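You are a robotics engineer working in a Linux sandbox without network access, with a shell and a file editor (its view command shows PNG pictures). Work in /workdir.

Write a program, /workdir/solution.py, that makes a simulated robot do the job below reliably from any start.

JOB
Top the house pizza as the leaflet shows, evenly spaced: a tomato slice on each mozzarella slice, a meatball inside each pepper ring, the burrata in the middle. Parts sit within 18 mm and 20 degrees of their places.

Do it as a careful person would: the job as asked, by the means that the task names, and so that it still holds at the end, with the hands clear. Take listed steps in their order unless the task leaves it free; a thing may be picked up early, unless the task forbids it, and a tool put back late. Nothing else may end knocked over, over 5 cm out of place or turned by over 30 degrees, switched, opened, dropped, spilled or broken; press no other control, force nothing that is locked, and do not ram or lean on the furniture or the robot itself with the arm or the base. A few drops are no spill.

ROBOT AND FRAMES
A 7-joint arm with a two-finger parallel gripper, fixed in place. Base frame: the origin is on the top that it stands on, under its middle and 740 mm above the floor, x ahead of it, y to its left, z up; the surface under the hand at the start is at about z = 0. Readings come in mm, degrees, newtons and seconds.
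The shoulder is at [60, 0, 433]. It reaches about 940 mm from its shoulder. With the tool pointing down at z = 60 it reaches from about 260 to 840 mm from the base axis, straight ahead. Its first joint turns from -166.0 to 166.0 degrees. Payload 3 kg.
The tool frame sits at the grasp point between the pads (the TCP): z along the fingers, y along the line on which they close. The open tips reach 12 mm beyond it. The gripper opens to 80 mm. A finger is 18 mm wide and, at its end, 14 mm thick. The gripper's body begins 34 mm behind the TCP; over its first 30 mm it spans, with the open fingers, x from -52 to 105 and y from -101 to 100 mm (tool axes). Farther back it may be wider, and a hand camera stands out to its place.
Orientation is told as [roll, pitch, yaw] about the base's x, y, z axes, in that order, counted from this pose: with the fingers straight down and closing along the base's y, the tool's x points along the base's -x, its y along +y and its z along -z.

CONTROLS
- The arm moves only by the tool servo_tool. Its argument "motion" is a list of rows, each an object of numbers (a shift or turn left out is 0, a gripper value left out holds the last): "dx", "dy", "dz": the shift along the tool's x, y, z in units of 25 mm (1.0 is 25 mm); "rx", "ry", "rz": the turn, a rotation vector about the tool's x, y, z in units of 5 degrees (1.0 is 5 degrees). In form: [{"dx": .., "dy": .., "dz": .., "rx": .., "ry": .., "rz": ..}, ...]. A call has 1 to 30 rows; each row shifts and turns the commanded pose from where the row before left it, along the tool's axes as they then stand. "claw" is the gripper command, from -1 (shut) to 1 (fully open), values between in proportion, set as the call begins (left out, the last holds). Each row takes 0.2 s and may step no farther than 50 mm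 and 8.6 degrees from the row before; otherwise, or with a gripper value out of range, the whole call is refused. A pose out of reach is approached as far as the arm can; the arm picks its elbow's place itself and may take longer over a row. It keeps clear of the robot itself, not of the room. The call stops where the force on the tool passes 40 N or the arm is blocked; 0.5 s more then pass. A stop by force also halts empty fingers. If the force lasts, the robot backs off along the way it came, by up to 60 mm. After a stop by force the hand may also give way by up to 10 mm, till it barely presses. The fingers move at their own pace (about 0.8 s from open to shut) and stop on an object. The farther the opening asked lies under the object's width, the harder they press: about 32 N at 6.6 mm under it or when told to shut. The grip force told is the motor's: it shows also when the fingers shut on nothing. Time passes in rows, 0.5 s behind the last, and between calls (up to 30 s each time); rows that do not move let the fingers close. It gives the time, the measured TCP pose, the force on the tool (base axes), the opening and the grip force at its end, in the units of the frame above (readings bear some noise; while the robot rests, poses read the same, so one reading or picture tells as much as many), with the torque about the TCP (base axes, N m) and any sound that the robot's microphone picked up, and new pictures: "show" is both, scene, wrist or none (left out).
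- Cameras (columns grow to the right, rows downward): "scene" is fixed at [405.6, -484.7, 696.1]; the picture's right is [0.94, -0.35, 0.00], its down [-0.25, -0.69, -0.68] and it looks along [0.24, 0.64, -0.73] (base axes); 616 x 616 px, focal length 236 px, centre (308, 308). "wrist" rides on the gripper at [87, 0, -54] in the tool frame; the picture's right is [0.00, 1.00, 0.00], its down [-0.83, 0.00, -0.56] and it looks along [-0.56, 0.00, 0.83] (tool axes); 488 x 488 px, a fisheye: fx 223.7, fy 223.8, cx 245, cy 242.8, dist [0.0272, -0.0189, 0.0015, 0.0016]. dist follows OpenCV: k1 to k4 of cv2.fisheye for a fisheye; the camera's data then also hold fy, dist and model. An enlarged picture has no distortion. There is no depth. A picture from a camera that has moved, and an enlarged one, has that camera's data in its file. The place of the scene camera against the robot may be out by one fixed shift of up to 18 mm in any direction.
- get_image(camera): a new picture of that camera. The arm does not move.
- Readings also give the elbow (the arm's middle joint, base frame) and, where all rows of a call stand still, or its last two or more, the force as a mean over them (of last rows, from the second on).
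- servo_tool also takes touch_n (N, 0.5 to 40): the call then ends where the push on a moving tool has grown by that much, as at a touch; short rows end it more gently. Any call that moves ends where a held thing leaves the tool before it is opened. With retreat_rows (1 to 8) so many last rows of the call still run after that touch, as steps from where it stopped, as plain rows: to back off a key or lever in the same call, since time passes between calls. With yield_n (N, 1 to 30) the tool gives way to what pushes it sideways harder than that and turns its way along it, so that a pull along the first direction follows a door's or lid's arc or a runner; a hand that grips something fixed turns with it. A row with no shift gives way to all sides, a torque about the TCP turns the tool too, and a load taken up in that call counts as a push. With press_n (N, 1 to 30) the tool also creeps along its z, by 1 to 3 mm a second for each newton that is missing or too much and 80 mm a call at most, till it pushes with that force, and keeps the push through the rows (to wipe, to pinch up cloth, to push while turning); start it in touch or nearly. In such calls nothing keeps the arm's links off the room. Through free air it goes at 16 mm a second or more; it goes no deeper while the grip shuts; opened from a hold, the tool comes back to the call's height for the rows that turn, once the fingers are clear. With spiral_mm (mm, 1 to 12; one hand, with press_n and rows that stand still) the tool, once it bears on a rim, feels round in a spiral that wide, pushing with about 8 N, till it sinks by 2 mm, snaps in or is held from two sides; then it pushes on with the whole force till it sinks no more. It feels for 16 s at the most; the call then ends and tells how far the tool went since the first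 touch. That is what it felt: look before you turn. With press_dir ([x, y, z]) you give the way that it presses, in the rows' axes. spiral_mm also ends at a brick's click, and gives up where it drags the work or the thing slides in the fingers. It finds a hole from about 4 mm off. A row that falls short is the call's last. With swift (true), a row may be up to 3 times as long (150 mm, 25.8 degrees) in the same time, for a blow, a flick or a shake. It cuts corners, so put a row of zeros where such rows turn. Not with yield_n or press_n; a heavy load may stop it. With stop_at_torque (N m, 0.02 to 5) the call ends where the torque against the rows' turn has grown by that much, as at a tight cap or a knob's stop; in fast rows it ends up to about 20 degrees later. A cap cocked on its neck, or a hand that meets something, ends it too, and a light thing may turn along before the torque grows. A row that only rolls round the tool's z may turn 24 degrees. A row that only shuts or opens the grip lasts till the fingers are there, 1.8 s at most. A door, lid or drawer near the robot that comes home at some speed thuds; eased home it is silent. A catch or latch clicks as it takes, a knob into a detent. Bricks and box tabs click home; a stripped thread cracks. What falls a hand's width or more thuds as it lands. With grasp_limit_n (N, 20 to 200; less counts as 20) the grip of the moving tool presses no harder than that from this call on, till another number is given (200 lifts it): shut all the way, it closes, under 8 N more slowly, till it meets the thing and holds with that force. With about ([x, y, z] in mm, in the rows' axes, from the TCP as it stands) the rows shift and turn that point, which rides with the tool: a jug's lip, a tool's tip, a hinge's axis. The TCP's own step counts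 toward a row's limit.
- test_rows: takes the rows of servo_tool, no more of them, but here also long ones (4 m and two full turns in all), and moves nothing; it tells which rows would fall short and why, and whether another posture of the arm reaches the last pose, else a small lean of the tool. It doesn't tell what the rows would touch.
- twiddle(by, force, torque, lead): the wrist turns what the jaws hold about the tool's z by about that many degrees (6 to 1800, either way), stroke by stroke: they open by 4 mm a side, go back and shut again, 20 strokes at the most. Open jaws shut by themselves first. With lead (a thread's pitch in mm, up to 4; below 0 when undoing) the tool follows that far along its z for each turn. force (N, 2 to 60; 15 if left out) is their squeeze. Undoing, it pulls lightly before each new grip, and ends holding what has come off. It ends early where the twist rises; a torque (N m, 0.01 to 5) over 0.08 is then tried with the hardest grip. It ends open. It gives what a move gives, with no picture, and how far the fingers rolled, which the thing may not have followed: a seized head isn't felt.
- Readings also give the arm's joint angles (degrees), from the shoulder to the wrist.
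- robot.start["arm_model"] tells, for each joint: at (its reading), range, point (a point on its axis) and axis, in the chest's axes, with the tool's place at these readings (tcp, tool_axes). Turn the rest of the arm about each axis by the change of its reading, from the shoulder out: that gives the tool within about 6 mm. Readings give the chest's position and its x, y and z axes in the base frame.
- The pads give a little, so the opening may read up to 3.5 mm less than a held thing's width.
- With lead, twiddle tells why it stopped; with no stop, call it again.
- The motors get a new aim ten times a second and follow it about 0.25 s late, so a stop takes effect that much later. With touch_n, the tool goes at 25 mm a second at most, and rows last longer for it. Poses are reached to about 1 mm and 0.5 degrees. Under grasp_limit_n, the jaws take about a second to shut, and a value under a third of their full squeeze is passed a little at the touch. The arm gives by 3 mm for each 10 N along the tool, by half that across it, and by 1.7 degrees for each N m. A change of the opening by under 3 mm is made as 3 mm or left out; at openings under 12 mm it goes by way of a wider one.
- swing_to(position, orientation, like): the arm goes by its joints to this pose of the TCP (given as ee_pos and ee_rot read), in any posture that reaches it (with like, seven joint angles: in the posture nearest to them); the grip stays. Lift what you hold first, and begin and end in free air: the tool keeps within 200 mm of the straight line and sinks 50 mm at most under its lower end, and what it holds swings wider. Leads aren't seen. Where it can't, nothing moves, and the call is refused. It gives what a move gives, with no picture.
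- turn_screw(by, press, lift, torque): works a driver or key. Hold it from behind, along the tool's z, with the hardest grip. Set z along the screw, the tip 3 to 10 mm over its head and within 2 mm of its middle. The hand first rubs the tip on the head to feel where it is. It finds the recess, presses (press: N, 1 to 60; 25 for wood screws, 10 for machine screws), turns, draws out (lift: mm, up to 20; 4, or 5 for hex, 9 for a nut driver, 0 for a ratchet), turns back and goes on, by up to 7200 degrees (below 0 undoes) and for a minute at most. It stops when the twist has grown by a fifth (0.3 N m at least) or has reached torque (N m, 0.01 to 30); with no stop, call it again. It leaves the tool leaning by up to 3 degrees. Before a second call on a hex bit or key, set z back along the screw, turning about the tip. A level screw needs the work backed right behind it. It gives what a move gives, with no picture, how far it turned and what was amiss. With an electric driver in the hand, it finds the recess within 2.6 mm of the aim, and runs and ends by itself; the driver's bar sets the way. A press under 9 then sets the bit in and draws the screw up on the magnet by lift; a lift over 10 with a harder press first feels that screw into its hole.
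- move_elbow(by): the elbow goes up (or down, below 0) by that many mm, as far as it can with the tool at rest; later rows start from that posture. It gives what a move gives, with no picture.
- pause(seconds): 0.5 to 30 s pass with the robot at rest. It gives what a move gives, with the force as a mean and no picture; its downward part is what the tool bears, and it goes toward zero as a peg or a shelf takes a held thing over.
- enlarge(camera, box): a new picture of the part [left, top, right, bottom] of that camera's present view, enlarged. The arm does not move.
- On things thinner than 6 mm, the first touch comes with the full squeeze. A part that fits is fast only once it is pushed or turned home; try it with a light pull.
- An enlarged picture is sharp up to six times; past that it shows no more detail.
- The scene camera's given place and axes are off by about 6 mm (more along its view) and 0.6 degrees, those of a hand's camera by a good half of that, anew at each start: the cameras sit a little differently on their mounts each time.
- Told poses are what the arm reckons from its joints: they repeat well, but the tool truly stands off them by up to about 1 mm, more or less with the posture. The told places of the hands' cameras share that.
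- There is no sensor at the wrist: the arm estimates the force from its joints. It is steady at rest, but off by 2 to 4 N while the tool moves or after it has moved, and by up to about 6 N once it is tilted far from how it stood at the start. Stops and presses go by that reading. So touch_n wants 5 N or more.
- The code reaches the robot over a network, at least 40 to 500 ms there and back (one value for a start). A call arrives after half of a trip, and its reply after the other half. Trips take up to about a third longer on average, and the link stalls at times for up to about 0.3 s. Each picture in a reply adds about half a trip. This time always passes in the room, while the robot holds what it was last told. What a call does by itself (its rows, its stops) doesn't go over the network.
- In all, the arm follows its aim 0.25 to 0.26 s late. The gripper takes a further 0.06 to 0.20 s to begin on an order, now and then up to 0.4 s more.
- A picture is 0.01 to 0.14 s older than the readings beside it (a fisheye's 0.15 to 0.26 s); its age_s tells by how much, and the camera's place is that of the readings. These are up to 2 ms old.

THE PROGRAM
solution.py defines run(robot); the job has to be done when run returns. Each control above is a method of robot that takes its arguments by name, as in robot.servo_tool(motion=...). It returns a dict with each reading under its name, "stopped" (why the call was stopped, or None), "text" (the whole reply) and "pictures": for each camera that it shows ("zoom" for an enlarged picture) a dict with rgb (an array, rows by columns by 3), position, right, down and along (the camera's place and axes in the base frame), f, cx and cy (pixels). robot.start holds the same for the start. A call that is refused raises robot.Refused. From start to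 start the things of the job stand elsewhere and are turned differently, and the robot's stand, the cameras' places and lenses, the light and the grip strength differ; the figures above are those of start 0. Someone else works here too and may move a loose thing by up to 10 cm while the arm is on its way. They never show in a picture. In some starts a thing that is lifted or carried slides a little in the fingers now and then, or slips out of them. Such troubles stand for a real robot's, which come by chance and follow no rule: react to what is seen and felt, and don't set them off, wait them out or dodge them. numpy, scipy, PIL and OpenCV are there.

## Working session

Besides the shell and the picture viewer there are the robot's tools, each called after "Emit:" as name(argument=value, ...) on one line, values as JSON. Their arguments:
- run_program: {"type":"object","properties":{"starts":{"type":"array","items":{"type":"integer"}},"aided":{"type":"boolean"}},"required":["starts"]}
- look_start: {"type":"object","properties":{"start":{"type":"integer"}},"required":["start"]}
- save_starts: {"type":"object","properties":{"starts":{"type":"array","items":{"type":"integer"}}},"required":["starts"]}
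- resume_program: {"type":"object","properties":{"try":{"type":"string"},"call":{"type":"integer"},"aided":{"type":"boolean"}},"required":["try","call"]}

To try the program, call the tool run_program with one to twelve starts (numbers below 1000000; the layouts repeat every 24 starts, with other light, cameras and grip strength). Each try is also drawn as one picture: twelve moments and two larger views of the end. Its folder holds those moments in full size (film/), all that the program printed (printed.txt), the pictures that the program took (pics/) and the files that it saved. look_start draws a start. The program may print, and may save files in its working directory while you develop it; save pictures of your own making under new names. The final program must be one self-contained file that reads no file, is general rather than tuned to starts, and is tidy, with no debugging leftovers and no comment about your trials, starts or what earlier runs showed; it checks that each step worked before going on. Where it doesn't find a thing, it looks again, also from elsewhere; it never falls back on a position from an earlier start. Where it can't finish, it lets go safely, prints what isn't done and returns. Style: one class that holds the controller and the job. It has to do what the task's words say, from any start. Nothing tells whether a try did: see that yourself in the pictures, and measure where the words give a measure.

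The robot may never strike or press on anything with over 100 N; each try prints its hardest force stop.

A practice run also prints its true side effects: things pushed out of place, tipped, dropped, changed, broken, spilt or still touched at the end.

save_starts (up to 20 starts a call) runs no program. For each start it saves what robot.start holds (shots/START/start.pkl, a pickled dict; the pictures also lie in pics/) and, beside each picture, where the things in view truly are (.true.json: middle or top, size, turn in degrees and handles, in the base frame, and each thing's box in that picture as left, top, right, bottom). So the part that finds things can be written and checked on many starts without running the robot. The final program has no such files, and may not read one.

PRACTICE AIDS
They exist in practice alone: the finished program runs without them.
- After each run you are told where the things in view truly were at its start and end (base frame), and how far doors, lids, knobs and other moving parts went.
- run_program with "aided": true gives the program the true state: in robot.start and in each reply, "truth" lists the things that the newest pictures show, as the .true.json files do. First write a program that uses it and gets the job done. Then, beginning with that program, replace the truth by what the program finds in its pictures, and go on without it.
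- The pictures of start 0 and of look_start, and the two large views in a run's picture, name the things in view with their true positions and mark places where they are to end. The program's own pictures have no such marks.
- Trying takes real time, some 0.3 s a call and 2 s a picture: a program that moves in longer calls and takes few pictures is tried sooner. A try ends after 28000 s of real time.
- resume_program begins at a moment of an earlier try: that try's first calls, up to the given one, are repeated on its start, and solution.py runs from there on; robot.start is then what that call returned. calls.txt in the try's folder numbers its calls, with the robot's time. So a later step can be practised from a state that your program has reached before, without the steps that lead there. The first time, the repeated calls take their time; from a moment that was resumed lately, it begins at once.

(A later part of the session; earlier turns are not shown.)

```bash
cd /workdir && cat dev/p_motion.py dev/p_job.py
```

```text
    # ---------------------------------------------------------------- geometry

    @staticmethod
    def heading(angle):
        """The level unit vector of a bearing."""
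        angle = np.radians(angle)
        return np.stack([np.cos(angle), np.sin(angle), np.zeros_like(angle)], -1)

    @staticmethod
    def wrap(angle, period=360.0):
        return (angle + period / 2) % period - period / 2

    @staticmethod
    def unit(vectors):
        return vectors / np.maximum(np.linalg.norm(vectors, axis=-1, keepdims=True), 1e-9)

    def angle(self, vectors, other):
        return np.degrees(np.arccos(np.clip(np.sum(self.unit(vectors) * self.unit(other), -1), -1, 1)))

    @staticmethod
    def apart(points, other):
        """The level distance between points."""
        return np.hypot(points[..., 0] - other[..., 0], points[..., 1] - other[..., 1])

    @staticmethod
    def bearing(points, origin=SHOULDER):
        return np.degrees(np.arctan2(points[..., 1] - origin[1], points[..., 0] - origin[0]))

    @staticmethod
    def combinations(*choices):
        """One array for each list of choices, which together run through all combinations."""
        return [grid.ravel().astype(float) for grid in np.meshgrid(*choices, indexing="ij")]

    @staticmethod
    def among(thing, things):
        return any(thing is other for other in things)

    @staticmethod
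    def turned(poses):
        """The rotation matrix of one pose, or those of many."""
        return Rotation.from_euler("ZYX", poses[..., -3:], degrees=True).as_matrix()

    def axes(self, poses):
        """The tool's axes (as columns) at one pose or at many."""
        return self.turned(poses) @ TOOL_DOWN

    def tool_frame(self):
        turn = Rotation.from_euler("xyz", self.reading["ee_rot"], degrees=True)
        return np.array(self.reading["ee_pos"], float), turn.as_matrix() @ TOOL_DOWN

    def wrist_yaw(self, yaw, position):
        """The same yaw, counted within the last joint's range at that position."""
        middle = self.bearing(position) + np.mean(YAW_SPAN)
        return middle + self.wrap(yaw - middle)

    def pose(self):
        position, axes = self.tool_frame()
        yaw, lean, cant = Rotation.from_matrix(axes @ TOOL_DOWN).as_euler("ZYX", degrees=True)
        return np.r_[position, self.wrist_yaw(yaw, position), lean, cant]

    def poses_for(self, targets, in_tool, angles):
        """The poses with these angles that bring a point of the tool frame to the targets."""
        positions = targets - self.axes(angles) @ in_tool
        return np.c_[positions, self.wrist_yaw(angles[:, 0], positions), angles[:, 1:]]

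    @staticmethod
    def level_angles(up):
        """The lean and the cant at which a direction of the tool frame points straight up."""
        return np.degrees(np.arctan2(up[..., 0], -up[..., 2])), np.degrees(np.arcsin(np.clip(up[..., 1], -1, 1)))

    def backed_off(self, poses, distance):
        """The poses drawn back along the fingers."""
        drawn = poses.copy()
        drawn[..., :3] -= self.axes(poses)[..., 2] * distance
        return drawn

    @staticmethod
    def box_distance(*excesses):
        """The signed distance to a box, from how far each coordinate exceeds it."""
        outside = np.sqrt(sum(np.maximum(excess, 0) ** 2 for excess in excesses))
        return outside + np.minimum(np.max(excesses, axis=0), 0)

    def off_board(self, points):
        """How far points lie outside the board's outline (below 0 inside)."""
        offset = points - self.board.centre
        return self.box_distance(*(np.abs(offset @ self.heading(self.board.yaw + turn)) - half
                                   for turn, half in zip((0, 90), BOARD_HALF)))

    def cylinder_distance(self, points, middle, radius, top):
        return self.box_distance(self.apart(points, middle) - radius, points[..., 2] - top)

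    def plate_distance(self, points):
        """The distance to the robot's own plate and foot."""
        excess = np.moveaxis(np.maximum(PLATE_LOW - points, points - PLATE_HIGH), -1, 0)
        return np.minimum(self.box_distance(*excess), self.cylinder_distance(points, SHOULDER, 85, 500))

    def leaflet_distance(self, points):
        """The distance to the wedge that the sheet and its stand fill."""
        if self.leaflet is None:
            return np.full(points.shape[:-1], 1e3)
        along, back, up = np.moveaxis((points - self.leaflet.foot) @ self.leaflet.axes, -1, 0)
        run, rise, _ = self.heading(SHEET_SLOPE)
        side = np.max([up * run - back * rise, -back, up - SHEET_LENGTH * rise, back - STAND_DEPTH], axis=0)
        return self.box_distance(side, np.abs(along) - SHEET_WIDTH / 2)

    @staticmethod
    def profile(kind):
        """The radii of a topping, and their heights from its middle."""
        size = KINDS[kind]
        radii, heights = np.transpose(PROFILES.get(kind, ((size.radius, 0), (size.radius, size.height))))
        return radii, heights - size.height / 2

    def outline(self, kind, up=UP):
        """Points on the surface of a topping, from its middle."""
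        radii, heights = self.profile(kind)
        points = radii[:, None] * self.heading(np.arange(0, 360, 10))[:, None] + heights[:, None] * UP
        turn = Rotation.from_rotvec(self.unit(np.cross(UP, up)) * self.angle(UP, up), degrees=True)
        return turn.apply(points.reshape(-1, 3))

    def on_pizza(self, point):
        return self.pizza is not None and self.apart(point, self.pizza) < PAN_RADIUS

    def on_sauce(self, point):
        return self.apart(point, self.pizza) < SAUCE_RADIUS

    def floor(self, point):
        """The height of the pizza, the board or the table at a point."""
        return SAUCE_TOP if self.on_pizza(point) else BOARD_TOP * (self.off_board(point) < 0)

    def resting(self, kind, point, tipped=None):
        """The height of a topping's middle where it lies, and its own up direction (known if it is tipped)."""
        size = KINDS[kind]
        if tipped is not None:
            return self.floor(point) - self.outline(kind, tipped)[:, 2].min(), tipped
        if self.on_pizza(point):
            stacked = kind == "tomato" and self.nearest("mozzarella", point, 25) is not None
            return SAUCE_TOP + stacked * KINDS["mozzarella"].height + size.height / 2, UP
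        outside = self.off_board(point)
        if outside < 0.3 * size.radius * bool(size.belly):
            return BOARD_TOP + size.height / 2, UP
        if size.belly:
            tilt = np.radians(np.clip(3.6 * (size.radius + 1.5 - outside), 0, 40))
            height = size.height / 2 + 9 * tilt
        else:
            tilt = np.arctan2(BOARD_TOP, outside + size.radius - 4) * (outside < size.radius - 1.5)
            height = (size.radius - 1.5) * np.sin(tilt) + size.height / 2 * np.cos(tilt)
        downhill = self.unit(np.r_[self.off_board(point + np.eye(3)[:2]) - outside, 0])
        return height, UP * np.cos(tilt) + downhill * np.sin(tilt)

    # ---------------------------------------------------------------- clearance

    @staticmethod
    def box_points(xs, ys, zs, spacing):
        """Points on the faces of a box."""
        lines = [np.linspace(a, b, int(np.ceil((b - a) / spacing)) + 1) for a, b in (xs, ys, zs)]
        grid = np.stack(np.meshgrid(*lines, indexing="ij"), -1)
        outer = np.ones(grid.shape[:3], bool)
        outer[1:-1, 1:-1, 1:-1] = False
        return grid[outer]

    def hand_shell(self):
        """Points on the hand's body, rear block, camera and flange, in the tool frame."""
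        body = self.box_points((-29, 29), (-102, 102), (-116, -35), 21)
        body[:, 0] *= np.interp(body[:, 2], (-116, -35), (1.0, 0.66))
        block = self.box_points((-52, -29), (-24, 24), (-84, -46), 24)
        camera = [(x, y, z) for y in (-14, 0, 14)
                  for x, z in ((75, -63), (94, -51), (109, -72), (89, -85), (55, -80))]
        flange = self.box_points((-44, 44), (-90, 90), (-170, -116), 45)
        return np.vstack([body, block, camera, flange])

    def hand_points(self, opening):
        """Points on the shell and on the fingers at this opening."""
        finger = np.vstack([self.box_points((-HALF_PAD, HALF_PAD), (0, 14), (-6, TIP), 9),
                            self.box_points((-10, 10), (6, 26), (-34, -22), 20)])
        finger[:, 1] += opening / 2
        return np.vstack([self.shell, finger, finger * [1, -1, 1]])

    def arm_gap(self, poses):
        """How far the poses lie within the arm's range, with the forearm off the leaflet.

        The forearm bulges to its left at the wrist, and the elbow may swivel a little either way.
        """
        pointing = self.axes(poses)[..., 2]
        left = self.unit(np.cross(self.heading(self.bearing(poses)), pointing))
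        outward = np.cross(pointing, left)
        cos, sin, _ = self.heading(np.array([0.0, -15.0, 15.0])).T[..., None, None]
        wrist = poses[:, :3] - WRIST_BACK * pointing - WRIST_ASIDE * (cos * outward + sin * left)
        span = np.linalg.norm(wrist[0] - SHOULDER, axis=-1, keepdims=True)
        line = (wrist[0] - SHOULDER) / span
        along = (UPPER_ARM ** 2 - FOREARM ** 2 + span ** 2) / (2 * span)
        aside = np.sqrt(np.maximum(UPPER_ARM ** 2 - along ** 2, 0))
        elbow = SHOULDER + along * line + aside * (cos * self.unit(UP - line * line[:, 2:]) - sin * left)
        forearm = np.linspace(wrist, elbow, 6)
        bulge = forearm[:3] + WRIST_BULGE * (cos * left - sin * outward)
        roll = Rotation.from_rotvec(FOREARM_SKEW * self.heading(self.bearing(poses) + 90), degrees=True)
        roll_axis = roll.apply(wrist[0] - elbow[0])
        bend_back = np.where(np.sum(roll_axis * outward, -1) < 0, self.angle(roll_axis, pointing), 0)
        yaw = poses[:, 3] - self.bearing(poses)
        margin = np.min([span[:, 0] - WRIST_SPAN[0], WRIST_SPAN[1] - span[:, 0], MOST_BEND_BACK - bend_back,
                         yaw - YAW_SPAN[0], YAW_SPAN[1] - yaw], axis=0)
        return np.min([3 * margin, self.leaflet_distance(forearm).min((0, 1)) - 65,
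                       self.leaflet_distance(bulge).min((0, 1)) - 52], axis=0)

    def ground_gap(self, points):
        """How far points stay off the table, the board and the pizza."""
        height = points[..., 2]
        gaps = [height]
        if self.board is not None:
            gaps.append(self.box_distance(self.off_board(points) - 1, height - BOARD_TOP))
        if self.pizza is not None:
            radius = self.apart(points, self.pizza)
            gaps.append(self.box_distance(np.maximum(radius - PAN_RADIUS - 1, SAUCE_RADIUS - radius),
                                          height - CRUST_TOP))
            gaps.append(self.box_distance(radius - PAN_RADIUS, height - SAUCE_TOP))
        return np.min(gaps, axis=0)

    def obstacle_gap(self, points, ignore):
        """How far points stay off the plate, the leaflet and the toppings, beyond a margin."""
        gaps = np.minimum(self.plate_distance(points) - 8, self.leaflet_distance(points) - 10)
        low = points[..., 2] < 100
        near = points[low]
        for thing in self.things:
            if not self.among(thing, ignore):
                size = KINDS[thing.kind]
                top = thing.centre[2] + size.height / 2 + size.radius * np.hypot(*thing.up[:2])
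                gaps[low] = np.minimum(gaps[low], self.cylinder_distance(near, thing.centre, size.radius, top) - 1)
        return gaps

    def clearance(self, poses, opening, ignore=(), load=np.empty((0, 3))):
        """For each pose, the room that arm, hand and load have (below 0: not enough)."""
        hand = self.hand_points(opening)
        points = poses[:, None, :3] + np.vstack([hand, load]) @ self.axes(poses).transpose(0, 2, 1)
        ground = self.ground_gap(points)
        return np.min([self.obstacle_gap(points, ignore).min(1), self.arm_gap(poses),
                       20 * (ground[:, :len(hand)].min(1) - 1), 20 * (ground.min(1) + 2)], axis=0)

    def best_pose(self, poses, costs, opening, ignore=(), load=np.empty((0, 3)), approach=(0, 25, HOVER)):
        """The cost and the index of the cheapest pose with room to come and go; (inf, None) if none has."""
        for failed in self.failed_poses:
            costs = costs + 15 * np.all(np.abs(poses - failed) < (12, 12, 12, 25, 6, 6), axis=1)
        order = np.argsort(costs)
        order = order[np.isfinite(costs[order]) & (self.arm_gap(poses[order]) >= 0)]
        best = (np.inf, None)
        for first in range(0, len(order), 50):
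            batch = order[first:first + 50]
            if costs[batch[0]] >= best[0]:
                break
            room = np.full(len(batch), np.inf)
            for distance in approach:
                free = room >= 0
                if free.any():
                    drawn = self.backed_off(poses[batch[free]], distance)
                    room[free] = np.minimum(room[free], self.clearance(drawn, opening, ignore, load))
            totals = np.where(room >= 0, costs[batch] + 3 * np.maximum(7 - room, 0), np.inf)
            if totals.min() < best[0]:
                best = (totals.min(), batch[totals.argmin()])
        return best

    # ---------------------------------------------------------------- moving

    @staticmethod
    def subdivide(waypoints, shift, turn):
        """Poses along a path, at most that shift and that turn apart."""
        poses = [waypoints[0]]
        for start, end in zip(waypoints, waypoints[1:]):
            change = end - start
            count = max(np.linalg.norm(change[:3]) / shift, np.linalg.norm(change[3:]) / turn, 1)
            poses += list(np.linspace(start, end, int(np.ceil(count)) + 1)[1:])
        return np.array(poses)

    def rows_to(self, poses):
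        """The servo rows that lead from the measured pose through these poses."""
        position, axes = self.tool_frame()
        rows = []
        for pose in poses:
            target = self.axes(pose)
            shift = axes.T @ (pose[:3] - position) / 25
            turn = Rotation.from_matrix(axes.T @ target).as_rotvec(degrees=True) / 5
            rows.append(dict(zip(("dx", "dy", "dz", "rx", "ry", "rz"), map(float, [*shift, *turn]))))
            position, axes = pose[:3], target
        return rows

    def servo(self, rows, **options):
        self.reading = self.robot.servo_tool(motion=rows, **options)
        return self.reading["stopped"] or ""

    def wait(self, seconds):
        self.reading = self.robot.pause(seconds=seconds)

    def set_opening(self, opening):
        self.servo([{}], claw=float(np.clip(opening / 40 - 1, -1, 1)))

    def move(self, goal, step=40.0, touch=None):
        """Goes straight to the goal, and tells whether it got there without meeting anything."""
        options = {} if touch is None else {"touch_n": touch}
        for _ in range(8):
            poses = self.subdivide([self.pose(), goal], step, 7.0)[1:]
            stopped = self.servo(self.rows_to(poses[:30]), **options)
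< truncated lines 300-457 >
...s for a topping, each with what lies beneath it and what fills it."""
        places = []
        for angle in STEPS[kind]:
            point = self.plan_point(angle)
            beneath = self.seated(BENEATH.get(kind), point)
            if beneath is None:
                thing = None if kind in BENEATH else self.seated(kind, point)
            else:
                thing = self.seated(kind, beneath.centre)
                if thing is not self.seated(kind, point, PLACE_TOLERANCE + 5):
                    thing = None
                point = beneath.centre
            places.append(SimpleNamespace(point=point, beneath=beneath, thing=thing))
        return places

    def open_places(self, kind):
        return [place for place in self.places(kind) if place.thing is None]

    def loose_things(self):
        placed = [place.thing for kind in STEPS for place in self.places(kind)]
        return [thing for thing in self.things if not self.among(thing, placed)]

    def spare_places(self, near):
        """Free spots on the board where a topping can be put down and taken again from above."""
        along, across = self.combinations(np.arange(-290, 291, 20), np.arange(-120, 121, 20))
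        points = (self.board.centre + along[:, None] * self.heading(self.board.yaw)
                  + across[:, None] * self.heading(self.board.yaw + 90))
        room = np.min([self.apart(points, self.pizza) - PAN_RADIUS - 15, self.apart(points, SHOULDER) - 270,
                       760 - self.apart(points, SHOULDER), self.plate_distance(points + 80 * UP) - 50,
                       self.leaflet_distance(points + 40 * UP) - 50]
                      + [self.apart(points, thing.centre) - KINDS[thing.kind].radius for thing in self.things], axis=0)
        order = np.argsort(self.apart(points, near) - 10 * np.minimum(room, 55))
        return [SimpleNamespace(point=points[index], beneath=None) for index in order[:40:3] if room[index] > 34]

    # ---------------------------------------------------------------- taking and putting

    def carried(self, thing, pose):
        """How a thing sits in the hand once it is gripped at this pose."""
        axes = self.axes(pose)
        offset = (thing.centre - pose[:3]) @ axes * [1, 0, 1]
        return SimpleNamespace(kind=thing.kind, offset=offset, up=thing.up @ axes, origin=thing.centre,
                               outline=offset + self.outline(thing.kind, thing.up) @ axes,
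                               aside=thing.tipped is not None)

    def plan_grasp(self, thing, like=None):
        """The cost, the pose and the opening of the best way to take a thing.

        A tipped ball is taken with the hand leaning one way, so that leaning the other way rights it.
        """
        size = KINDS[thing.kind]
        yaws, leans, cants, shift, lift = self.combinations(
            np.arange(0, 360, 7.5), GRASP_LEANS if thing.tipped is None else RIGHTING_LEANS,
            (0, 7, -7, 13, -13) if size.belly and thing.tipped is None else 0,
            (0, -3, 3) if size.belly else (0, -3, 3, -6, 6), (0, 1.5, 3, 5, 7) if size.belly else (0, 1.5, 3, 5))
        angles = np.c_[yaws, leans, cants]
        axes = self.axes(angles)
        up = thing.up @ axes
        if size.belly:
            belly = thing.centre + thing.up * (size.belly - size.height / 2)
            targets = belly - axes[..., 2] * (TIP + size.tips - size.belly)
        else:
            reach = TIP * np.abs(up[:, 2]) + HALF_PAD * np.abs(up[:, 0])
            targets = thing.centre + thing.up * (reach + size.tips - size.height / 2)[:, None]
        targets = targets + shift[:, None] * self.heading(yaws) + lift[:, None] * UP
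        poses = self.poses_for(targets, np.zeros(3), angles)
        level_lean, level_cant = self.level_angles(up)
        if thing.tipped is None:
            costs = 0.3 * np.abs(leans) + 0.7 * np.abs(level_lean) + 0.5 * np.maximum(-level_lean, 0)
        else:
            costs = 0.1 * np.abs(leans) + np.abs(level_lean - np.clip(level_lean, *RIGHTING_LEANS[[1, -2]]))
        costs += (0.5 * np.abs(cants) + 2 * np.abs(level_cant) + 0.35 * shift ** 2 + 3 * lift
                  + 0.02 * np.abs(poses[:, 3] - self.bearing(poses) - 30))
        if like is not None:
            costs += 0.2 * np.abs(poses[:, 3:] - like[3:]).sum(1)
        best = (np.inf, None, None)
        for gap, extra in ((7.0, 0), (4.5, 12)):
            opening = 2 * (size.radius + gap)
            if best[0] > costs.min() + extra:
                cost, index = self.best_pose(poses, costs + extra, opening, ignore=self.stack(thing))
                if cost < best[0]:
                    best = (cost, poses[index], opening)
        return best

    def stack(self, thing):
        """A thing together with what it lies on."""
        return [thing] + [other for other in self.things if thing.kind == "tomato" and other.kind == "mozzarella"
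                          and self.apart(thing.centre, other.centre) < 25]

    def plan_release(self, places, like=None):
        """The pose at which to let go of the held thing on one of the places; None if none has room."""
        held = self.held
        lean, cant = self.level_angles(held.up)
        tilts = RIGHTING_LEANS - lean if abs(lean) > 35 else (0, -5, 5, -10, 10)
        yaws, tilt, uncant, shift = self.combinations(np.arange(0, 360, 6), tilts, (0, cant / 2), (0, -3, 3))
        angles = np.c_[yaws, lean + tilt, cant - uncant]
        upward = self.axes(angles)[:, 2].T
        hang = -((held.outline - held.offset) @ upward).min(0)
        fingers = -(self.hand_points(self.release_opening()) @ upward).min(0)
        best = (np.inf, None)
        for place in places:
            floor = top = self.floor(place.point)
            if place.beneath is not None:
                top += KINDS[place.beneath.kind].height
                floor = floor if place.beneath.kind == "ring" else top
            targets = np.r_[place.point[:2], floor + 0.5] + hang[:, None] * UP + shift[:, None] * self.heading(yaws)
            poses = self.poses_for(targets, held.offset, angles)
            poses[:, 2] = np.maximum(poses[:, 2], top + 1.5 + fingers)
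            costs = (1.2 * np.hypot(tilt, uncant) + 0.2 * np.hypot(*angles[:, 1:].T) + 3 * np.abs(shift)
                     + 0.03 * np.abs(poses[:, 3] - self.pose()[3]) + 0.01 * self.apart(place.point, held.origin))
            if like is not None:
                costs += 0.2 * np.abs(poses - like).sum(1)
            cost, index = self.best_pose(poses, costs, self.release_opening(), [place.beneath], held.outline)
            if cost < best[0]:
                best = (cost, poses[index])
        return best[1]

    def release_opening(self):
        return 2 * KINDS[self.held.kind].radius + 7

    def grip_force(self):
        """The grip force; where it is faint, as on a soft slice, the mean of several readings."""
        forces = [self.reading["grasp_force"]]
        while len(forces) < 5 and np.mean(forces) < 2 * SURE_GRIP:
            self.wait(0.5)
            forces.append(self.reading["grasp_force"])
        return np.mean(forces)

    def check_hold(self):
        """Feels whether the held thing is still between the fingers."""
        if self.grip_force() < FAINT_GRIP:
            kind = self.held.kind
            self.set_opening(self.release_opening())
            self.held = None
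            raise RuntimeError(f"the {kind} is not in the hand")

    def close_on(self, thing, opening):
        """Closes the fingers just far enough to hold a thing, and tries anew if they feel too little."""
        for tighter in (0, 0.5, 1.8):
            self.set_opening(KINDS[thing.kind].grip - tighter)
            self.wait(2.0)
            if self.grip_force() > SURE_GRIP:
                return
            self.set_opening(opening)
        self.forget(thing)
        raise RuntimeError(f"the {thing.kind} is not between the fingers")

    def pick(self, thing):
        """Takes a thing, looking at it from above and once more just before the hand goes down."""
        _, grasp, _ = self.plan_grasp(thing)
        self.look_at(thing.centre, KINDS[thing.kind].radius + 6, yaw=None if grasp is None else grasp[3])
        for final in (False, True):
            if not self.among(thing, self.wanted()):
                raise RuntimeError(f"the {thing.kind} is not as it seemed")
            _, grasp, opening = self.plan_grasp(thing, like=grasp)
            if grasp is None:
                raise RuntimeError(f"there is no room to take the {thing.kind}")
            if abs(self.reading["width"] - opening) > 2:
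                self.set_opening(opening)
            self.travel(self.backed_off(grasp, HOVER))
            if not final:
                self.look()
        if self.lower(grasp) > 2.5:
            self.failed_poses.append(grasp)
            raise RuntimeError(f"the fingers met something at the {thing.kind}")
        self.close_on(thing, opening)
        self.held = self.carried(thing, self.pose())
        self.rightings += self.held.aside
        self.forget(thing)
        self.move(self.backed_off(grasp, 12), 4.0)
        self.move(self.backed_off(grasp, HOVER), 15.0)
        self.check_hold()

    def put(self):
        """Puts the held thing on one of its places, or on the board if it is not its turn or has no room there."""
        kind, release = self.held.kind, None
        for final in (False, True):
            in_turn = not self.held.aside and self.unfinished()[:1] == [kind]
            chosen = self.plan_release(self.open_places(kind), like=release) if in_turn else None
            release = self.plan_release(self.spare_places(self.held.origin), like=release) if chosen is None else chosen
            if release is None:
                raise RuntimeError(f"there is no room to put the {kind} down")
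            self.travel(self.backed_off(release, HOVER))
            self.check_hold()
            if not final:
                self.look()
        if self.lower(release) > 9:
            self.failed_poses.append(release)
            raise RuntimeError(f"the {kind} met something on its way down")
        thing = self.let_go()
        self.look_at(thing.centre, height=190.0)
        if len(thing.rays) == 1 and thing.missed is None:
            thing.missed = UP
        self.clear_doubts()

    def set_down(self):
        """Lowers the held thing where the hand is until it touches, and lets go."""
        pose = self.pose()
        pose[2] = -(self.held.outline @ self.axes(pose)[2]).min()
        self.move(pose, 2.0, touch=7)
        self.let_go()

    def let_go(self):
        """Opens the hand, draws it back and gives the thing as it should now lie."""
        position, axes = self.tool_frame()
        thing = self.new_thing(self.held.kind, position + axes @ self.held.offset, 6, 0)
        self.set_opening(self.release_opening())
        self.held = None
        self.things.append(thing)
        self.move(self.backed_off(self.pose(), 15), 4.0)
        self.withdraw()
        return thing

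    def nudge_leaflet(self):
        """Pushes a leaflet that lies on the pizza back and square with the board, too little to displace it.

        The open fingers push its foot, nearer to the end that sticks out.
        """
        foot, (along, back, _) = self.leaflet.foot, self.leaflet.axes.T
        facing, away = self.bearing(foot + back, foot), self.heading(self.plan_top)
        aside = np.clip(5 * self.wrap(self.plan_top - facing), -65, 65)
        new_foot = foot + STAND_DEPTH / 2 * (back - away) + NUDGE * away
        tips = np.array([foot + aside * along - 25 * back, foot + aside * along, new_foot + aside * np.cross(away, UP)])
        tips[:, 2] = CRUST_TOP + 9
        angles = np.array([(yaw, -15, 0) for yaw in (facing, facing, self.plan_top)])
        start, touch, end = self.poses_for(tips, np.array([-HALF_PAD, 0, TIP]), angles)
        self.set_opening(80)
        self.travel(self.backed_off(start, HOVER))
        if not (self.move(start, 4.0, touch=10) and self.move(touch, 4.0, touch=15)):
            raise RuntimeError("the fingers met something at the leaflet")
        self.nudged = True
        self.move(end, 1.5, touch=20)
        self.withdraw()
        self.leaflet = None

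    # ---------------------------------------------------------------- the job

    def unfinished(self):
        return [kind for kind in STEPS if self.leaflet is None or self.open_places(kind)]

    def wanted(self):
        """The toppings to take next: the topmost of those that lie amiss on the pizza, else the step's own."""
        loose = self.loose_things()
        strays = [thing for thing in loose if self.on_pizza(thing.centre)]
        covered = [other for thing in strays for other in self.stack(thing)[1:]]
        return ([thing for thing in strays if not self.among(thing, covered)]
                or [thing for thing in loose if [thing.kind] == self.unfinished()[:1]])

    def advance(self):
        """Makes the next move of the job; gives False once nothing is left to do."""
        if self.leaflet is None:
            self.survey()
        elif not self.nudged and self.leaflet_distance(self.pizza + CRUST_TOP * UP) < SAUCE_RADIUS:
            self.nudge_leaflet()
        elif self.held is not None:
            self.put()
        elif not self.unfinished():
            self.look_at(self.pizza + SAUCE_TOP * UP, SAUCE_RADIUS, height=260.0)
            self.clear_doubts()
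            return bool(self.unfinished())
        elif self.wanted():
            thing = max(self.wanted(), key=lambda other: min(self.plan_grasp(other)[0], 100) - 50 * other.tries)
            thing.tries += 1
            self.pick(thing)
        else:
            self.search(self.unfinished()[0])
        return True

    def attempt(self, step, *arguments):
        """Runs a step, and gives None if it met a setback."""
        try:
            return step(*arguments)
        except (RuntimeError, ValueError, self.robot.Refused) as setback:
            print(f"Setback: {setback}.")
            return None

    def run(self):
        setbacks = 0
        for _ in range(MOST_MOVES):
            more = self.attempt(self.advance)
            if more is None:
                setbacks += 1
                self.attempt(self.withdraw)
                if self.leaflet is not None:
                    self.attempt(self.look)
            if more is False or setbacks > MOST_SETBACKS or self.failed_searches >= MOST_SEARCHES:
                break
        self.finish()

    def finish(self):
        """Puts down whatever is still held, takes the hand clear and tells what is not done."""
        if self.held is not None:
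            self.held.aside = True
            self.attempt(self.put)
        if self.held is not None:
            self.attempt(self.set_down)
        self.attempt(self.withdraw)
        left = self.unfinished()
        print("Not done: " + ", ".join(left) if left else "The pizza is topped.")
```

```bash
cd /workdir && sed -n 295,400p dev/p_motion.py; echo ------; sed -n 1,70p dev/p_job.py
```

```text
        """Goes straight to the goal, and tells whether it got there without meeting anything."""
        options = {} if touch is None else {"touch_n": touch}
        for _ in range(8):
            poses = self.subdivide([self.pose(), goal], step, 7.0)[1:]
            stopped = self.servo(self.rows_to(poses[:30]), **options)
            if "left the tool" in stopped:
                self.check_hold()
            elif stopped or len(poses) <= 30:
                break
        return np.linalg.norm(self.pose()[:3] - goal[:3]) < (2.5 if stopped else 5.0)

    def route(self, start, goal):
        """The waypoints of a clear path, as direct and as low as can be."""
        load = np.empty((0, 3)) if self.held is None else self.held.outline

        def room(poses):
            return self.clearance(poses, self.reading["width"], load=load).min()

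        needed = np.clip(room(np.array([start, goal])) - 2, -30, 8)
        detours = [(0, [start, goal])]
        for lift in (0, 40, 100, 200, 300):
            for aside in (0, 70, 150, 250):
                for angle in range(0, 360 if aside else 1, 45):
                    for share in (0.5, 0.0, 1.0):
                        via = np.r_[(start + goal)[:3] / 2 + aside * self.heading(angle) + lift * UP,
                                    start[3:] + share * (goal[3:] - start[3:])]
                        detours.append((aside + 1.5 * lift + 30 * (share != 0.5) + 1, [start, via, goal]))
            raised = [np.r_[end[:2], max(end[2], min(start[2], goal[2]) + lift), end[3:]] for end in (start, goal)]
            detours.append((1.5 * lift + 20, [start, *raised, goal]))
        for _, path in sorted(detours, key=lambda detour: detour[0]):
            if room(self.subdivide(path, 120, 60)) >= needed and room(self.subdivide(path, 15, 7)) >= needed:
                return path[1:]
        self.failed_poses.append(goal)
        raise RuntimeError("there is no clear path")

    def travel(self, goal):
        """Goes to the goal by a clear path, in legs short enough to keep the arm's posture."""
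        start = self.pose()
        for waypoint in self.subdivide([start] + self.route(start, goal), 300, 55)[1:]:
            arrived = self.move(waypoint, step=40.0 if self.held is None else 28.0)
            self.straighten_arm()
            if not arrived and not self.move(waypoint, step=10.0, touch=10):
                self.failed_poses.append(goal)
                raise RuntimeError(f"the arm did not arrive ({self.reading['stopped']})")

    def straighten_arm(self):
        """Brings elbow and wrist back into the arm's upright plane, with the tool in place."""
        joints, pose = self.reading["joint angles"], self.pose()
        if max(abs(joints[2]), abs(joints[4]) - 0.8 * np.hypot(*pose[4:])) > 25:
            bearing = self.bearing(pose)
            upright = [bearing, joints[1], 0, joints[3], 0, joints[5], bearing - pose[3]]
            try:
                self.reading = self.robot.swing_to(position=self.reading["ee_pos"], orientation=self.reading["ee_rot"],
                                                   like=list(map(float, upright)))
            except self.robot.Refused:
                self.reading = self.robot.move_elbow(by=200)

    def lower(self, goal):
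        """Goes down along the fingers, ever more gently; gives how far short a touch stopped it."""
        self.touched = True
        self.unsettle(self.things, 1.5)
        if self.move(self.backed_off(goal, 50), 25.0) and self.move(self.backed_off(goal, 12), 4.0, touch=8):
            self.move(goal, 1.5, touch=7)
        return np.linalg.norm(self.pose()[:3] - goal[:3])

    def withdraw(self):
        """Draws the hand back along its fingers if it is among the toppings."""
        pose = self.pose()
        if pose[2] < HOVER:
            self.move(self.backed_off(pose, min(HOVER, HOVER + 25 - pose[2])), 12.0)
------

    # ---------------------------------------------------------------- looking about

    def look_at(self, point, radius=33.0, height=170.0, yaw=None, avoid=None):
        """Looks at a spot from as nearly above as room and sight allow, but not from the direction to avoid."""
        yaws, leans, rise, aside, angle = self.combinations(
            range(0, 360, 20), (0, 20), (0, 70, 160, 250), (0, 0.15, 0.35, 0.55), range(0, 360, 60))
        eyes = point + (height + rise)[:, None] * (UP + aside[:, None] * self.heading(angle))
        poses = self.poses_for(eyes, CAMERA, np.c_[yaws, leans, 0 * yaws])
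        sight = np.einsum("nij,ni->nj", self.axes(poses), point - eyes)
        ahead = np.degrees(np.arctan2(-sight[:, 0], sight[:, 2]))
        rim = point + radius * self.heading(np.arange(0, 360, 45))
        hidden = 1 - self.in_sight(eyes[:, None], rim).mean(1)
        costs = (60 * aside + 0.08 * rise + 0.4 * leans + 150 * hidden
                 + 0.08 * np.abs(poses[:, 3] - (self.pose()[3] if yaw is None else yaw)))
        costs[(ahead < -12) | (ahead > 34)] = np.inf
        if avoid is not None:
            costs += 100 * (self.angle(eyes - point, avoid) < OTHER_VIEW + 4)
        _, index = self.best_pose(poses, costs, 80, approach=(0, -15))
        if index is None:
            raise RuntimeError("there is no place to look from")
        self.travel(poses[index])
        self.look()

    def clear_doubts(self):
        """Looks from another direction at each topping on the pizza that a picture did not show."""
        for thing in list(self.things):
            if thing.missed is not None and self.among(thing, self.things) and self.on_pizza(thing.centre):
                self.look_at(thing.centre, avoid=thing.missed)
                thing.missed = None

    def search(self, kind):
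        """Looks for a missing topping among those of its colour, on the pizza and all around the board."""
        along, across = self.combinations((-390, -130, 130, 390), (-170, 170))
        spots = (self.board.centre + along[:, None] * self.heading(self.board.yaw)
                 + across[:, None] * self.heading(self.board.yaw + 90))
        spots = spots[self.apart(spots, SHOULDER) > 170]
        alike = [thing.centre for thing in self.alike(kind, self.loose_things()) if thing.kind != kind]
        shift = 45 * self.failed_searches * self.heading(120.0 * self.failed_searches)
        for spot in [*alike, self.pizza, *spots[np.argsort(self.apart(spots, self.pose()))]]:
            self.attempt(self.look_at, np.r_[spot[:2], SAUCE_TOP] + shift, 60.0, 240.0)
            if self.surplus(kind) >= 0:
                return
        self.failed_searches += 1
        raise RuntimeError(f"a {kind} is not to be found")

    def survey_pose(self, point, yaw):
        """A pose above everything, with the camera as nearly over the point as the arm allows."""
        position = point + CAMERA[0] * self.heading(yaw)
        bearing = self.bearing(position)
        position = SHOULDER + np.clip(self.apart(position, SHOULDER), 380, 680) * self.heading(bearing)
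        yaw = np.clip(self.wrist_yaw(yaw, position), bearing + YAW_SPAN[0] + 10, bearing + YAW_SPAN[1] - 10)
        return np.r_[position[:2], SURVEY_HEIGHT, yaw, 0, 0]

    def survey(self):
        """Finds the board, the pizza, the leaflet and the toppings from high above."""
        pose = self.pose()
        self.move(np.r_[pose[:2], max(pose[2], SURVEY_HEIGHT), pose[3:]])
        try:
            self.find_board()
            yaws = self.board.yaw + 30 * self.failed_searches + np.arange(0, 360, 90)
            poses = sorted((self.survey_pose(self.board.centre + ahead * self.heading(yaw), yaw)
                            for yaw, ahead in zip(yaws, (120, -40, 120, -40))), key=lambda view: view[3])
            if abs(poses[-1][3] - self.pose()[3]) < abs(poses[0][3] - self.pose()[3]):
                poses.reverse()
            pictures = []
            for pose in poses:
                self.travel(pose)
                pictures.append(self.take_picture())
            self.map_out(pictures)
```

```bash
cd /workdir && wc -l dev/p_*.py && sed -n 1,370p dev/p_see.py
```

```text
   96 dev/p_head.py
  390 dev/p_job.py
   98 dev/p_log.py
  364 dev/p_motion.py
  591 dev/p_see.py
  152 dev/p_see_v1.py
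   72 dev/p_stub.py
    4 dev/p_tail.py
 1767 total

    # ---------------------------------------------------------------- pictures

    @staticmethod
    def ramp(values, zero, one):
        """A soft threshold that runs from 0 to 1 between two values."""
        return np.clip((values - zero) / (one - zero), 0, 1)

    def take_picture(self):
        """A picture from the hand camera, taken at rest."""
        self.servo([{}], show="wrist")
        return self.reading["pictures"]["wrist"]

    def develop(self, picture):
        """A picture's camera, corrected for its mount, and its colour maps."""
        axes = np.c_[picture["right"], picture["down"], picture["along"]]
        rows, columns = np.indices(picture["rgb"].shape[:2])
        in_lens = np.hypot(columns - picture["cx"], rows - picture["cy"]) < 0.48 * len(rows)
        smooth = cv2.GaussianBlur(picture["rgb"].astype(np.float32), (0, 0), 0.7)
        logs = np.log(smooth + 6) - self.colour_cast
        red, warm = logs[..., 0] - logs[..., 1], logs[..., 1] - logs[..., 2]
        hue, chroma = np.degrees(np.arctan2(warm, red)), np.hypot(red, warm)
        ramp = self.ramp
        maps = {
            "green": ramp(red, -0.1, -0.3) * ramp(warm, 0.05, 0.2),
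            "yellow": ramp(warm, 0.35, 0.7) * ramp(red, -0.2, 0.05) * ramp(hue, 42, 60),
            "red": ramp(red, 0.1, 0.32) * ramp(hue - 25 * ramp(red, 0.6, 1.1), 33, 23),
            "brown": ramp(chroma, 0.15, 0.35) * ramp(chroma, 1.05, 0.8) * ramp(hue, 19, 29) * ramp(hue, 68, 52),
            "white": 1.6 * logs.min(-1) + 0.3 * ramp(warm, 0, 0.1) * ramp(chroma, 0.35, 0.2),
            "pale": ramp(chroma, 0.3, 0.2),
        }
        view = SimpleNamespace(
            picture=picture, logs=logs, maps=maps, eye=picture["position"] + axes @ self.mount_error[:3],
            axes=axes @ Rotation.from_rotvec(self.mount_error[3:], degrees=True).as_matrix(),
            clear=(in_lens & (rows < picture["cy"] + FINGER_ROW * picture["f"])).astype(np.float32))
        if self.held is not None:
            position, tool_axes = self.tool_frame()
            load = position + (self.held.offset + 1.2 * (self.held.outline - self.held.offset)) @ tool_axes.T
            cv2.fillConvexPoly(view.clear, cv2.convexHull(np.int32(np.transpose(self.project(view, load)))), 0)
        return view

    @staticmethod
    def project(view, points):
        """The columns and the rows of points in a fisheye picture."""
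        x, y, z = np.moveaxis((points - view.eye) @ view.axes, -1, 0)
        picture, aside = view.picture, np.hypot(x, y) + 1e-9
        angle = np.minimum(np.arctan2(aside, z), 1.5)
        scale = angle * np.polyval([*picture["dist"][::-1], 1], angle ** 2) / aside
        return picture["cx"] + picture["f"] * scale * x, picture["cy"] + picture["fy"] * scale * y

    def sample(self, view, points, *images):
        """The values of maps of a picture where these points appear."""
        columns, rows = self.project(view, points)
        return [ndimage.map_coordinates(image.astype(np.float32), [rows, columns], order=1) for image in images]

    def in_sight(self, eyes, points):
        """Whether neither the robot's plate nor the leaflet hides the points from the eyes."""
        share = np.linspace(0.02, 1, 25).reshape((-1,) + (1,) * max(eyes.ndim, points.ndim))
        line = points + share * (eyes - points)
        return np.minimum(self.plate_distance(line), self.leaflet_distance(line)).min(0) > 0

    def trace(self, view, colour, points, normals, reach):
        """How far along each normal the colour falls off most, and whether it clearly does."""
        offsets = np.linspace(-reach, reach, 41)
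        lines = points[:, None] + offsets[:, None] * normals[:, None]
        values, clear = self.sample(view, lines, view.maps[colour], view.clear)
        pixel = np.linalg.norm(points.mean(0) - view.eye) / view.picture["f"]
        blur = max(pixel, 0.6) / (offsets[1] - offsets[0])
        fall = -ndimage.gaussian_filter1d(values, blur, order=1, mode="nearest") * blur * 3.5
        peak = (fall * (1 - 0.4 * (offsets / reach) ** 2)).argmax(1)
        near = np.maximum(fall, 0) ** 4 * (np.abs(np.arange(len(offsets)) - peak[:, None]) <= 2 * blur)
        seen = (clear.min(1) > 0.5) & self.in_sight(view.eye, points + 3 * normals)
        return near @ offsets / (near.sum(1) + 1e-12), seen & (fall.max(1) > 0.2), seen

    @staticmethod
    def robust_fit(design, offsets, usable, spread, tolerance):
        """Least squares that sets outliers aside; spread is how far each unknown is expected from 0."""
        weights, scale = usable.astype(float), 4 * tolerance
        for _ in range(8):
            normal = design.T @ (weights[:, None] * design) + np.diag((tolerance / np.asarray(spread)) ** 2)
            solution = np.linalg.solve(normal, design.T @ (weights * offsets))
            misfit = offsets - design @ solution
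            scale = max(0.6 * scale, tolerance)
            weights = usable / (1 + (misfit / scale) ** 2) ** 2
        return solution, usable & (np.abs(misfit) < 1.3 * tolerance)

    def overhead(self, view, centre, extent, cell, *images):
        """A level grid around a centre, and maps of a picture as seen from straight above on it."""
        line = np.arange(-extent, extent + 1, cell)
        grid = centre + np.stack([*np.meshgrid(line, line, indexing="ij"), np.zeros((len(line),) * 2)], -1)
        return grid, self.sample(view, grid, *images)

    @staticmethod
    def ring_mean(image, clear, inner, outer):
        """The mean of what is in view between two radii (in cells) around each cell."""
        reach = int(np.ceil(outer))
        radius = np.hypot(*np.mgrid[-reach:reach + 1, -reach:reach + 1])
        kernel = ((radius >= inner) & (radius <= outer)).astype(np.float32)
        share = cv2.filter2D(clear, -1, kernel / kernel.sum())
        mean = cv2.filter2D(image * clear, -1, kernel / kernel.sum()) / np.maximum(share, 1e-3)
        return np.where(share > 0.45, mean, np.nan)

    @staticmethod
    def peaks(score, least, spacing):
        """The cells of the local maxima of a score, best first."""
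        score = np.nan_to_num(score, nan=-1.0)
        cells = np.argwhere((score == ndimage.maximum_filter(score, spacing)) & (score > least))
        return [tuple(cell) for cell in cells[np.argsort(-score[tuple(cells.T)])]]

    # ---------------------------------------------------------------- finding board, pizza and leaflet

    def green_patch(self):
        """The rectangle around the largest green patch that the hand camera sees; None without one."""
        view = self.develop(self.take_picture())
        grid, (green,) = self.overhead(view, np.r_[view.eye[:2], BOARD_TOP], 750, 5, view.maps["green"] * view.clear)
        green = ndimage.binary_opening(green > 0.5, iterations=2)
        labels, _ = ndimage.label(ndimage.binary_dilation(green, iterations=14))
        areas = np.bincount(labels[green], minlength=1)
        if areas.max() < 500:
            return None
        centre, size, yaw = cv2.minAreaRect(np.float32(grid[green & (labels == areas.argmax())][:, :2]))
        return SimpleNamespace(centre=np.r_[centre, 0], yaw=yaw + 90 * (size[1] > size[0]),
                               whole=np.allclose(sorted(size, reverse=True), 2 * BOARD_HALF, atol=35))

    def find_board(self):
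        """Looks for the green board from where the hand is, and then from one bearing after another."""
        for bearing in (None, 45, 0, 90, -45, 135, -90):
            if bearing is not None:
                self.travel(self.survey_pose(SHOULDER + 420 * self.heading(bearing), bearing))
            patch = self.green_patch()
            for _ in range(2):
                if patch is not None and not patch.whole:
                    self.travel(self.survey_pose(patch.centre, self.bearing(patch.centre)))
                    patch = self.green_patch()
            if patch is not None and patch.whole:
                self.board = patch
                return
        raise RuntimeError("the board is not in sight")

    def balance_colours(self, views):
        """Takes the camera's colour cast from the grey table around the board."""
        samples = []
        for view in views:
            grid, (clear, *logs) = self.overhead(view, self.board.centre, 450, 10, view.clear, *cv2.split(view.logs))
            samples.append(np.stack(logs, -1)[(clear > 0.99) & (np.abs(self.off_board(grid) - 55) < 35)])
        samples = np.vstack(samples)
        self.colour_cast += np.median(samples - samples.mean(1, keepdims=True), axis=0)

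    def fit_flat(self, views, colour, centre, yaw, edge, normals, heights, reaches):
        """Moves a level outline until it fits the pictures; gives centre, yaw and the points seen and fitting.

        The edge shows at the first of the heights from within the outline, and at the second from outside.
        """
        for reach in reaches:
            turn = Rotation.from_euler("z", yaw, degrees=True)
            points, outward = centre + turn.apply(edge), turn.apply(normals)
            traces = [self.trace(view, colour, points + np.outer(np.where(
                np.sum((view.eye - points) * outward, 1) < 0, *heights), UP), outward, reach) for view in views]
            offsets, usable, seen = np.concatenate(traces, axis=1)
            design = np.c_[outward[:, :2], np.radians(np.cross(edge, normals)[:, 2]), np.ones(len(edge))]
            change, fits = self.robust_fit(np.tile(design, (len(views), 1)), offsets, usable > 0, (20, 20, 5, 1),
                                           1 + 0.007 * views[0].eye[2])
            centre, yaw = centre + np.r_[change[:2], 0], yaw + change[2]
        return centre, yaw, seen.sum(), fits.sum()

    def fit_board(self, views):
        side, share = self.combinations(range(0, 360, 90), np.linspace(-0.92, 0.92, 24))
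        normals = self.heading(side).round()
        edge = (normals + share[:, None] * np.cross(UP, normals)) * np.r_[BOARD_HALF, 0]
        self.board.centre, self.board.yaw, _, _ = self.fit_flat(
            views, "green", self.board.centre, self.board.yaw, edge, normals, (BOARD_TOP, 0), (30, 14, 10))

    def fit_pizza(self, views, centre):
        """The middle of the sauce near a guess, the share of its rim in view and the share of that which fits."""
        normals = self.heading(np.arange(0, 360, 5))
        centre, _, seen, fitting = self.fit_flat(views, "red", centre, 0.0, SAUCE_RADIUS * normals, normals,
                                                 (SAUCE_TOP, CRUST_TOP), (20, 12, 10))
        return centre, seen / len(normals), fitting / max(seen, 1)

    def find_pizza(self, views):
        """The middle of the red disc on the board; None if the pictures show none."""
        red = clear = 0
        for view in views:
            grid, flat = self.overhead(view, self.board.centre + SAUCE_TOP * UP, 450, 6,
                                       view.maps["red"] * view.clear, view.clear)
            red, clear = red + flat[0], clear + flat[1]
        red, clear, radius = red / np.maximum(clear, 1e-3), np.minimum(clear, 1), SAUCE_RADIUS / 6
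        score = self.ring_mean(red, clear, 0.6 * radius, radius) - self.ring_mean(red, clear, radius, 1.3 * radius)
        for cell in self.peaks(np.where(self.off_board(grid) < 60, score, 0), 0.25, int(radius))[:3]:
            centre, seen, support = self.fit_pizza(views, grid[cell] * [1, 1, 0])
            if seen > 0.5 and support > 0.45:
                return centre
        return None

    def follow_pizza(self, view):
        """Notes if the pizza, with all that lies on it, is no longer where it was."""
        centre, seen, support = self.fit_pizza([view], self.pizza)
        if seen < 0.5 or self.apart(view.eye, self.pizza) > 1.2 * view.eye[2]:
            return
        if support < 0.45:
            centre = self.find_pizza([view])
        if centre is not None and self.apart(centre, self.pizza) > 12:
            for thing in self.things:
                if self.on_pizza(thing.centre):
                    thing.centre = thing.centre + centre - self.pizza
                    self.unsettle([thing], 10)
            self.pizza = centre

    def sheet_match(self, views, stands, spacing):
        """How well the leaflet's red drawings match the pictures, at each stand (foot, yaw, lean and cant)."""
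        along, down = self.combinations(np.arange(6, SHEET_WIDTH, spacing), np.arange(62, SHEET_LENGTH, spacing))
        reach = np.min([np.hypot((along - x) / a, (down - y) / b) for x, y, a, b in SHEET_DRAWINGS], axis=0)
        drawn = self.ramp(reach, 1.1, 0.9)
        run, rise, _ = self.heading(SHEET_SLOPE)
        sheet = np.c_[along - SHEET_WIDTH / 2, np.outer(SHEET_LENGTH - down, (run, rise)) + (STAND_LIP, 0)]
        points = stands[:, None, :3] + sheet @ self.turned(stands).transpose(0, 2, 1)
        coloured = sum(self.sample(view, points, (0.65 - view.maps["pale"]) * view.clear)[0] for view in views)
        weights = drawn - drawn.mean()
        return coloured @ weights / (weights @ drawn)

    def fit_stand(self, views, stand, steps):
        """The match and the stand that fit the pictures best, searched from a stand by these steps."""
        options = {"initial_simplex": np.eye(len(steps) + 1, len(steps)), "xatol": 0.03, "fatol": 0.001}
        fit = optimize.minimize(lambda change: -self.sheet_match(views, (stand + change @ steps)[None], 6)[0],
                                np.zeros(len(steps)), method="Nelder-Mead", options=options)
        return -fit.fun, stand + fit.x @ steps

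    def find_leaflet(self, views):
        """Finds the leaflet that faces the pizza, upright or tipped, and with it which way its plan lies."""
        side, skew, aside, away = self.combinations(range(0, 360, 90), range(-14, 15, 7),
                                                    range(-260, 261, 20), range(100, 420, 16))
        yaw = self.board.yaw + side + skew
        feet = self.pizza + aside[:, None] * self.heading(yaw) + away[:, None] * self.heading(yaw + 90)
        stands = np.c_[feet, yaw, 0 * yaw, 0 * yaw]
        scores = np.concatenate([self.sheet_match(views, batch, 25) for batch in np.array_split(stands, 10)])
        steps = np.diag([12, 12, 12, 4, 4, 4])
        upright, tipped = (max((self.fit_stand(views, stand, free) for stand in stands[np.argsort(-scores)[:3]]),
                               key=lambda fit: fit[0]) for free in (steps[[0, 1, 3]], steps))
        match, stand = tipped if tipped[0] > 1.1 * upright[0] else upright
        if match < 0.6:
            raise RuntimeError("the leaflet is not in sight")
        self.leaflet = SimpleNamespace(foot=stand[:3], axes=self.turned(stand))
        self.plan_top = stand[3] + 90 + self.wrap(self.board.yaw - stand[3], 90)

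    def map_out(self, pictures):
        """Finds everything in pictures from all sides, and finds it anew once the camera is calibrated."""
        self.balance_colours([self.develop(picture) for picture in pictures])
        for _ in range(2):
            views = [self.develop(picture) for picture in pictures]
            self.fit_board(views)
            self.pizza = self.find_pizza(views)
            if self.pizza is None:
                raise RuntimeError("the pizza is not in sight")
            self.find_leaflet(views)
            self.things = []
            for picture in pictures:
                self.absorb(self.develop(picture))

    def look(self):
        view = self.develop(self.take_picture())
        self.follow_pizza(view)
        self.absorb(view)

    # ---------------------------------------------------------------- finding the toppings

    def candidates(self, view):
        """Spots in a picture that have a topping's colour and about its size."""
        names = ("white", "pale", "yellow", "red", "brown")
        grid, (clear, *flat) = self.overhead(view, np.r_[view.eye[:2], 22], min(1.3 * view.eye[2], 560), CELL,
                                             view.clear, *(view.maps[name] for name in names))
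        flat = dict(zip(names, flat))
        clear = clear * (self.off_board(grid) < SEARCH_MARGIN).astype(np.float32)
        found = []
        for kind in ("mozzarella", "ring", "tomato", "meatball"):
            image, radius = flat[KINDS[kind].colour], KINDS[kind].radius / CELL
            inner, outer = (0.75, 1.0) if kind == "ring" else (0.0, 0.8)
            inside = self.ring_mean(image, clear, inner * radius, outer * radius)
            score = inside - self.ring_mean(image, clear, 1.1 * radius, (1.3 if kind == "tomato" else 1.5) * radius)
            if kind == "mozzarella":
                score *= self.ring_mean(flat["pale"], clear, 0, 0.7 * radius) > 0.7
            found += [(kind, grid[cell]) for cell in self.peaks(score, 0.22, int(1.5 * radius))[:8]]
        return found

    def settle(self, kind, eye, point):
        """Where on the line of sight through a point a topping would rest, and its up direction."""
        for _ in range(3):
            height, up = self.resting(kind, point)
            point = eye + (point - eye) * (height - eye[2]) / (point[2] - eye[2])
        return point, up

    def across_sight(self, view, point):
        """Two unit vectors square to each other and to the line of sight to a point."""
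        sight = self.unit(point - view.eye)
        across = self.unit(np.cross(view.axes[:, 1], sight))
        return np.array([across, np.cross(sight, across)])

    @staticmethod
    def radii_within(extents):
        """The radii of the convex outline that extends this far in each direction of the compass."""
        return (extents[..., None, :] / np.maximum(OUTWARD @ OUTWARD.T, 1e-3)).min(-1)

    @staticmethod
    def new_fit(kind, centre, seen, support):
        """A topping in one picture: the share of its outline that is in view, and the share of that which fits."""
        return SimpleNamespace(kind=kind, centre=centre, seen=seen, support=support, tipped=None, tilt_known=False)

    def fit_outline(self, view, kind, centre, up):
        """Moves a topping's middle across the line of sight until its outline fits the picture."""
        model = self.outline(kind, up)
        spread = (8, 8, 0.4, 0.25, 0.25) + (0.5 if kind == "ring" else 0.01,) * 2
        for reach in (10, 7, 5):
            distance, sight = np.linalg.norm(centre - view.eye), self.unit(centre - view.eye)
            frame = self.across_sight(view, centre)
            normals = OUTWARD @ frame
            flat = (model - np.outer(model @ sight, sight)) * (distance / (distance + model @ sight))[:, None]
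            points = centre + normals * self.radii_within((flat @ normals.T).max(0))[:, None]
            offsets, usable, seen = self.trace(view, KINDS[kind].colour, points, normals, reach)
            change, fits = self.robust_fit(OUTLINE_MODES, offsets, usable, spread, 0.7 + 0.002 * distance)
            centre = centre + change[:2] @ frame
        fit = self.new_fit(kind, centre, seen.mean(), fits.sum() / max(seen.sum(), 1))
        self.describe(view, fit, points + change[:2] @ frame, frame)
        return fit

    def silhouettes(self, kind, ups, normals):
        """The radii of a topping's outline along the normals, for each direction in which its top may point."""
        radii, heights = self.profile(kind)
        along = (ups @ normals.T)[..., None]
        return self.radii_within((radii * np.sqrt(np.maximum(1 - along ** 2, 0)) + heights * along).max(-1))

    def tipped_axis(self, view, ball, centre):
        """Whether a ball's outline tells how it lies, and where its top points if it lies on its side.

        A meatball is so nearly round that only its lumps, seen from straight above, show it to be upright.
        """
        size, normals = KINDS[ball], OUTWARD @ self.across_sight(view, centre)
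        offsets, usable, _ = self.trace(view, size.colour, centre + 0.92 * size.radius * normals, normals,
                                        0.35 * size.radius)
        from_above = self.angle(view.eye - centre, self.resting(ball, centre)[1]) < 14
        if usable.mean() < 0.8 or not (from_above or ball == "burrata"):
            return False, None
        shift_and_swell = OUTLINE_MODES[usable, :3] @ np.linalg.pinv(OUTLINE_MODES[usable, :3])

        def misfits(models, tolerance=0.08 * size.radius):
            errors = (offsets - models)[:, usable] / tolerance
            errors -= errors @ shift_and_swell
            for _ in range(6):
                errors -= np.clip(errors, -1, 1) @ shift_and_swell
            return np.minimum(errors ** 2, 1).mean(1)

        tilts, bearings = self.combinations((0, 15, 30, 60, 75, 90, 105, 120, 135), np.arange(0, 360, 7.5))
        level, rise, _ = self.heading(90 - tilts).T
        leaning = misfits(self.silhouettes(ball, level[:, None] * self.heading(bearings) + rise[:, None] * UP, normals))
        on_side = np.where(tilts > 45, leaning, np.inf)
        if ball == "meatball":
            spun = self.bearing(normals, np.zeros(3)) - np.arange(0, 360, 3)[:, None]
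            lumps = np.interp(spun, np.linspace(0, 360, len(LUMPS), endpoint=False), LUMPS, period=360)
            tipped = misfits(self.silhouettes(ball, UP[None], normals) + lumps, 0.6).min() > 0.3
        else:
            upright = min(leaning[tilts < 45].min(), misfits(self.silhouettes("mozzarella", UP[None], normals))[0])
            tipped = on_side.min() < min(upright - 0.06, 0.3)
        return tipped or from_above, self.heading(bearings[on_side.argmin()]) if tipped else None

    def fit_topping(self, view, kind, centre, up):
        """Fits a topping's outline, and fits it anew if it turns out to be a ball on its side."""
        fit = self.fit_outline(view, kind, centre, up)
        ball = next((name for name in PROFILES if KINDS[name].colour == KINDS[kind].colour), None)
        if (ball is None or fit.fill < 0.8 or self.slant(view, fit.centre) > 0.55
                or np.linalg.norm(fit.centre - view.eye) > 290 or self.nearest("ring", fit.centre, 20) is not None):
            return fit
        known, tipped = self.tipped_axis(view, ball, fit.centre)
```

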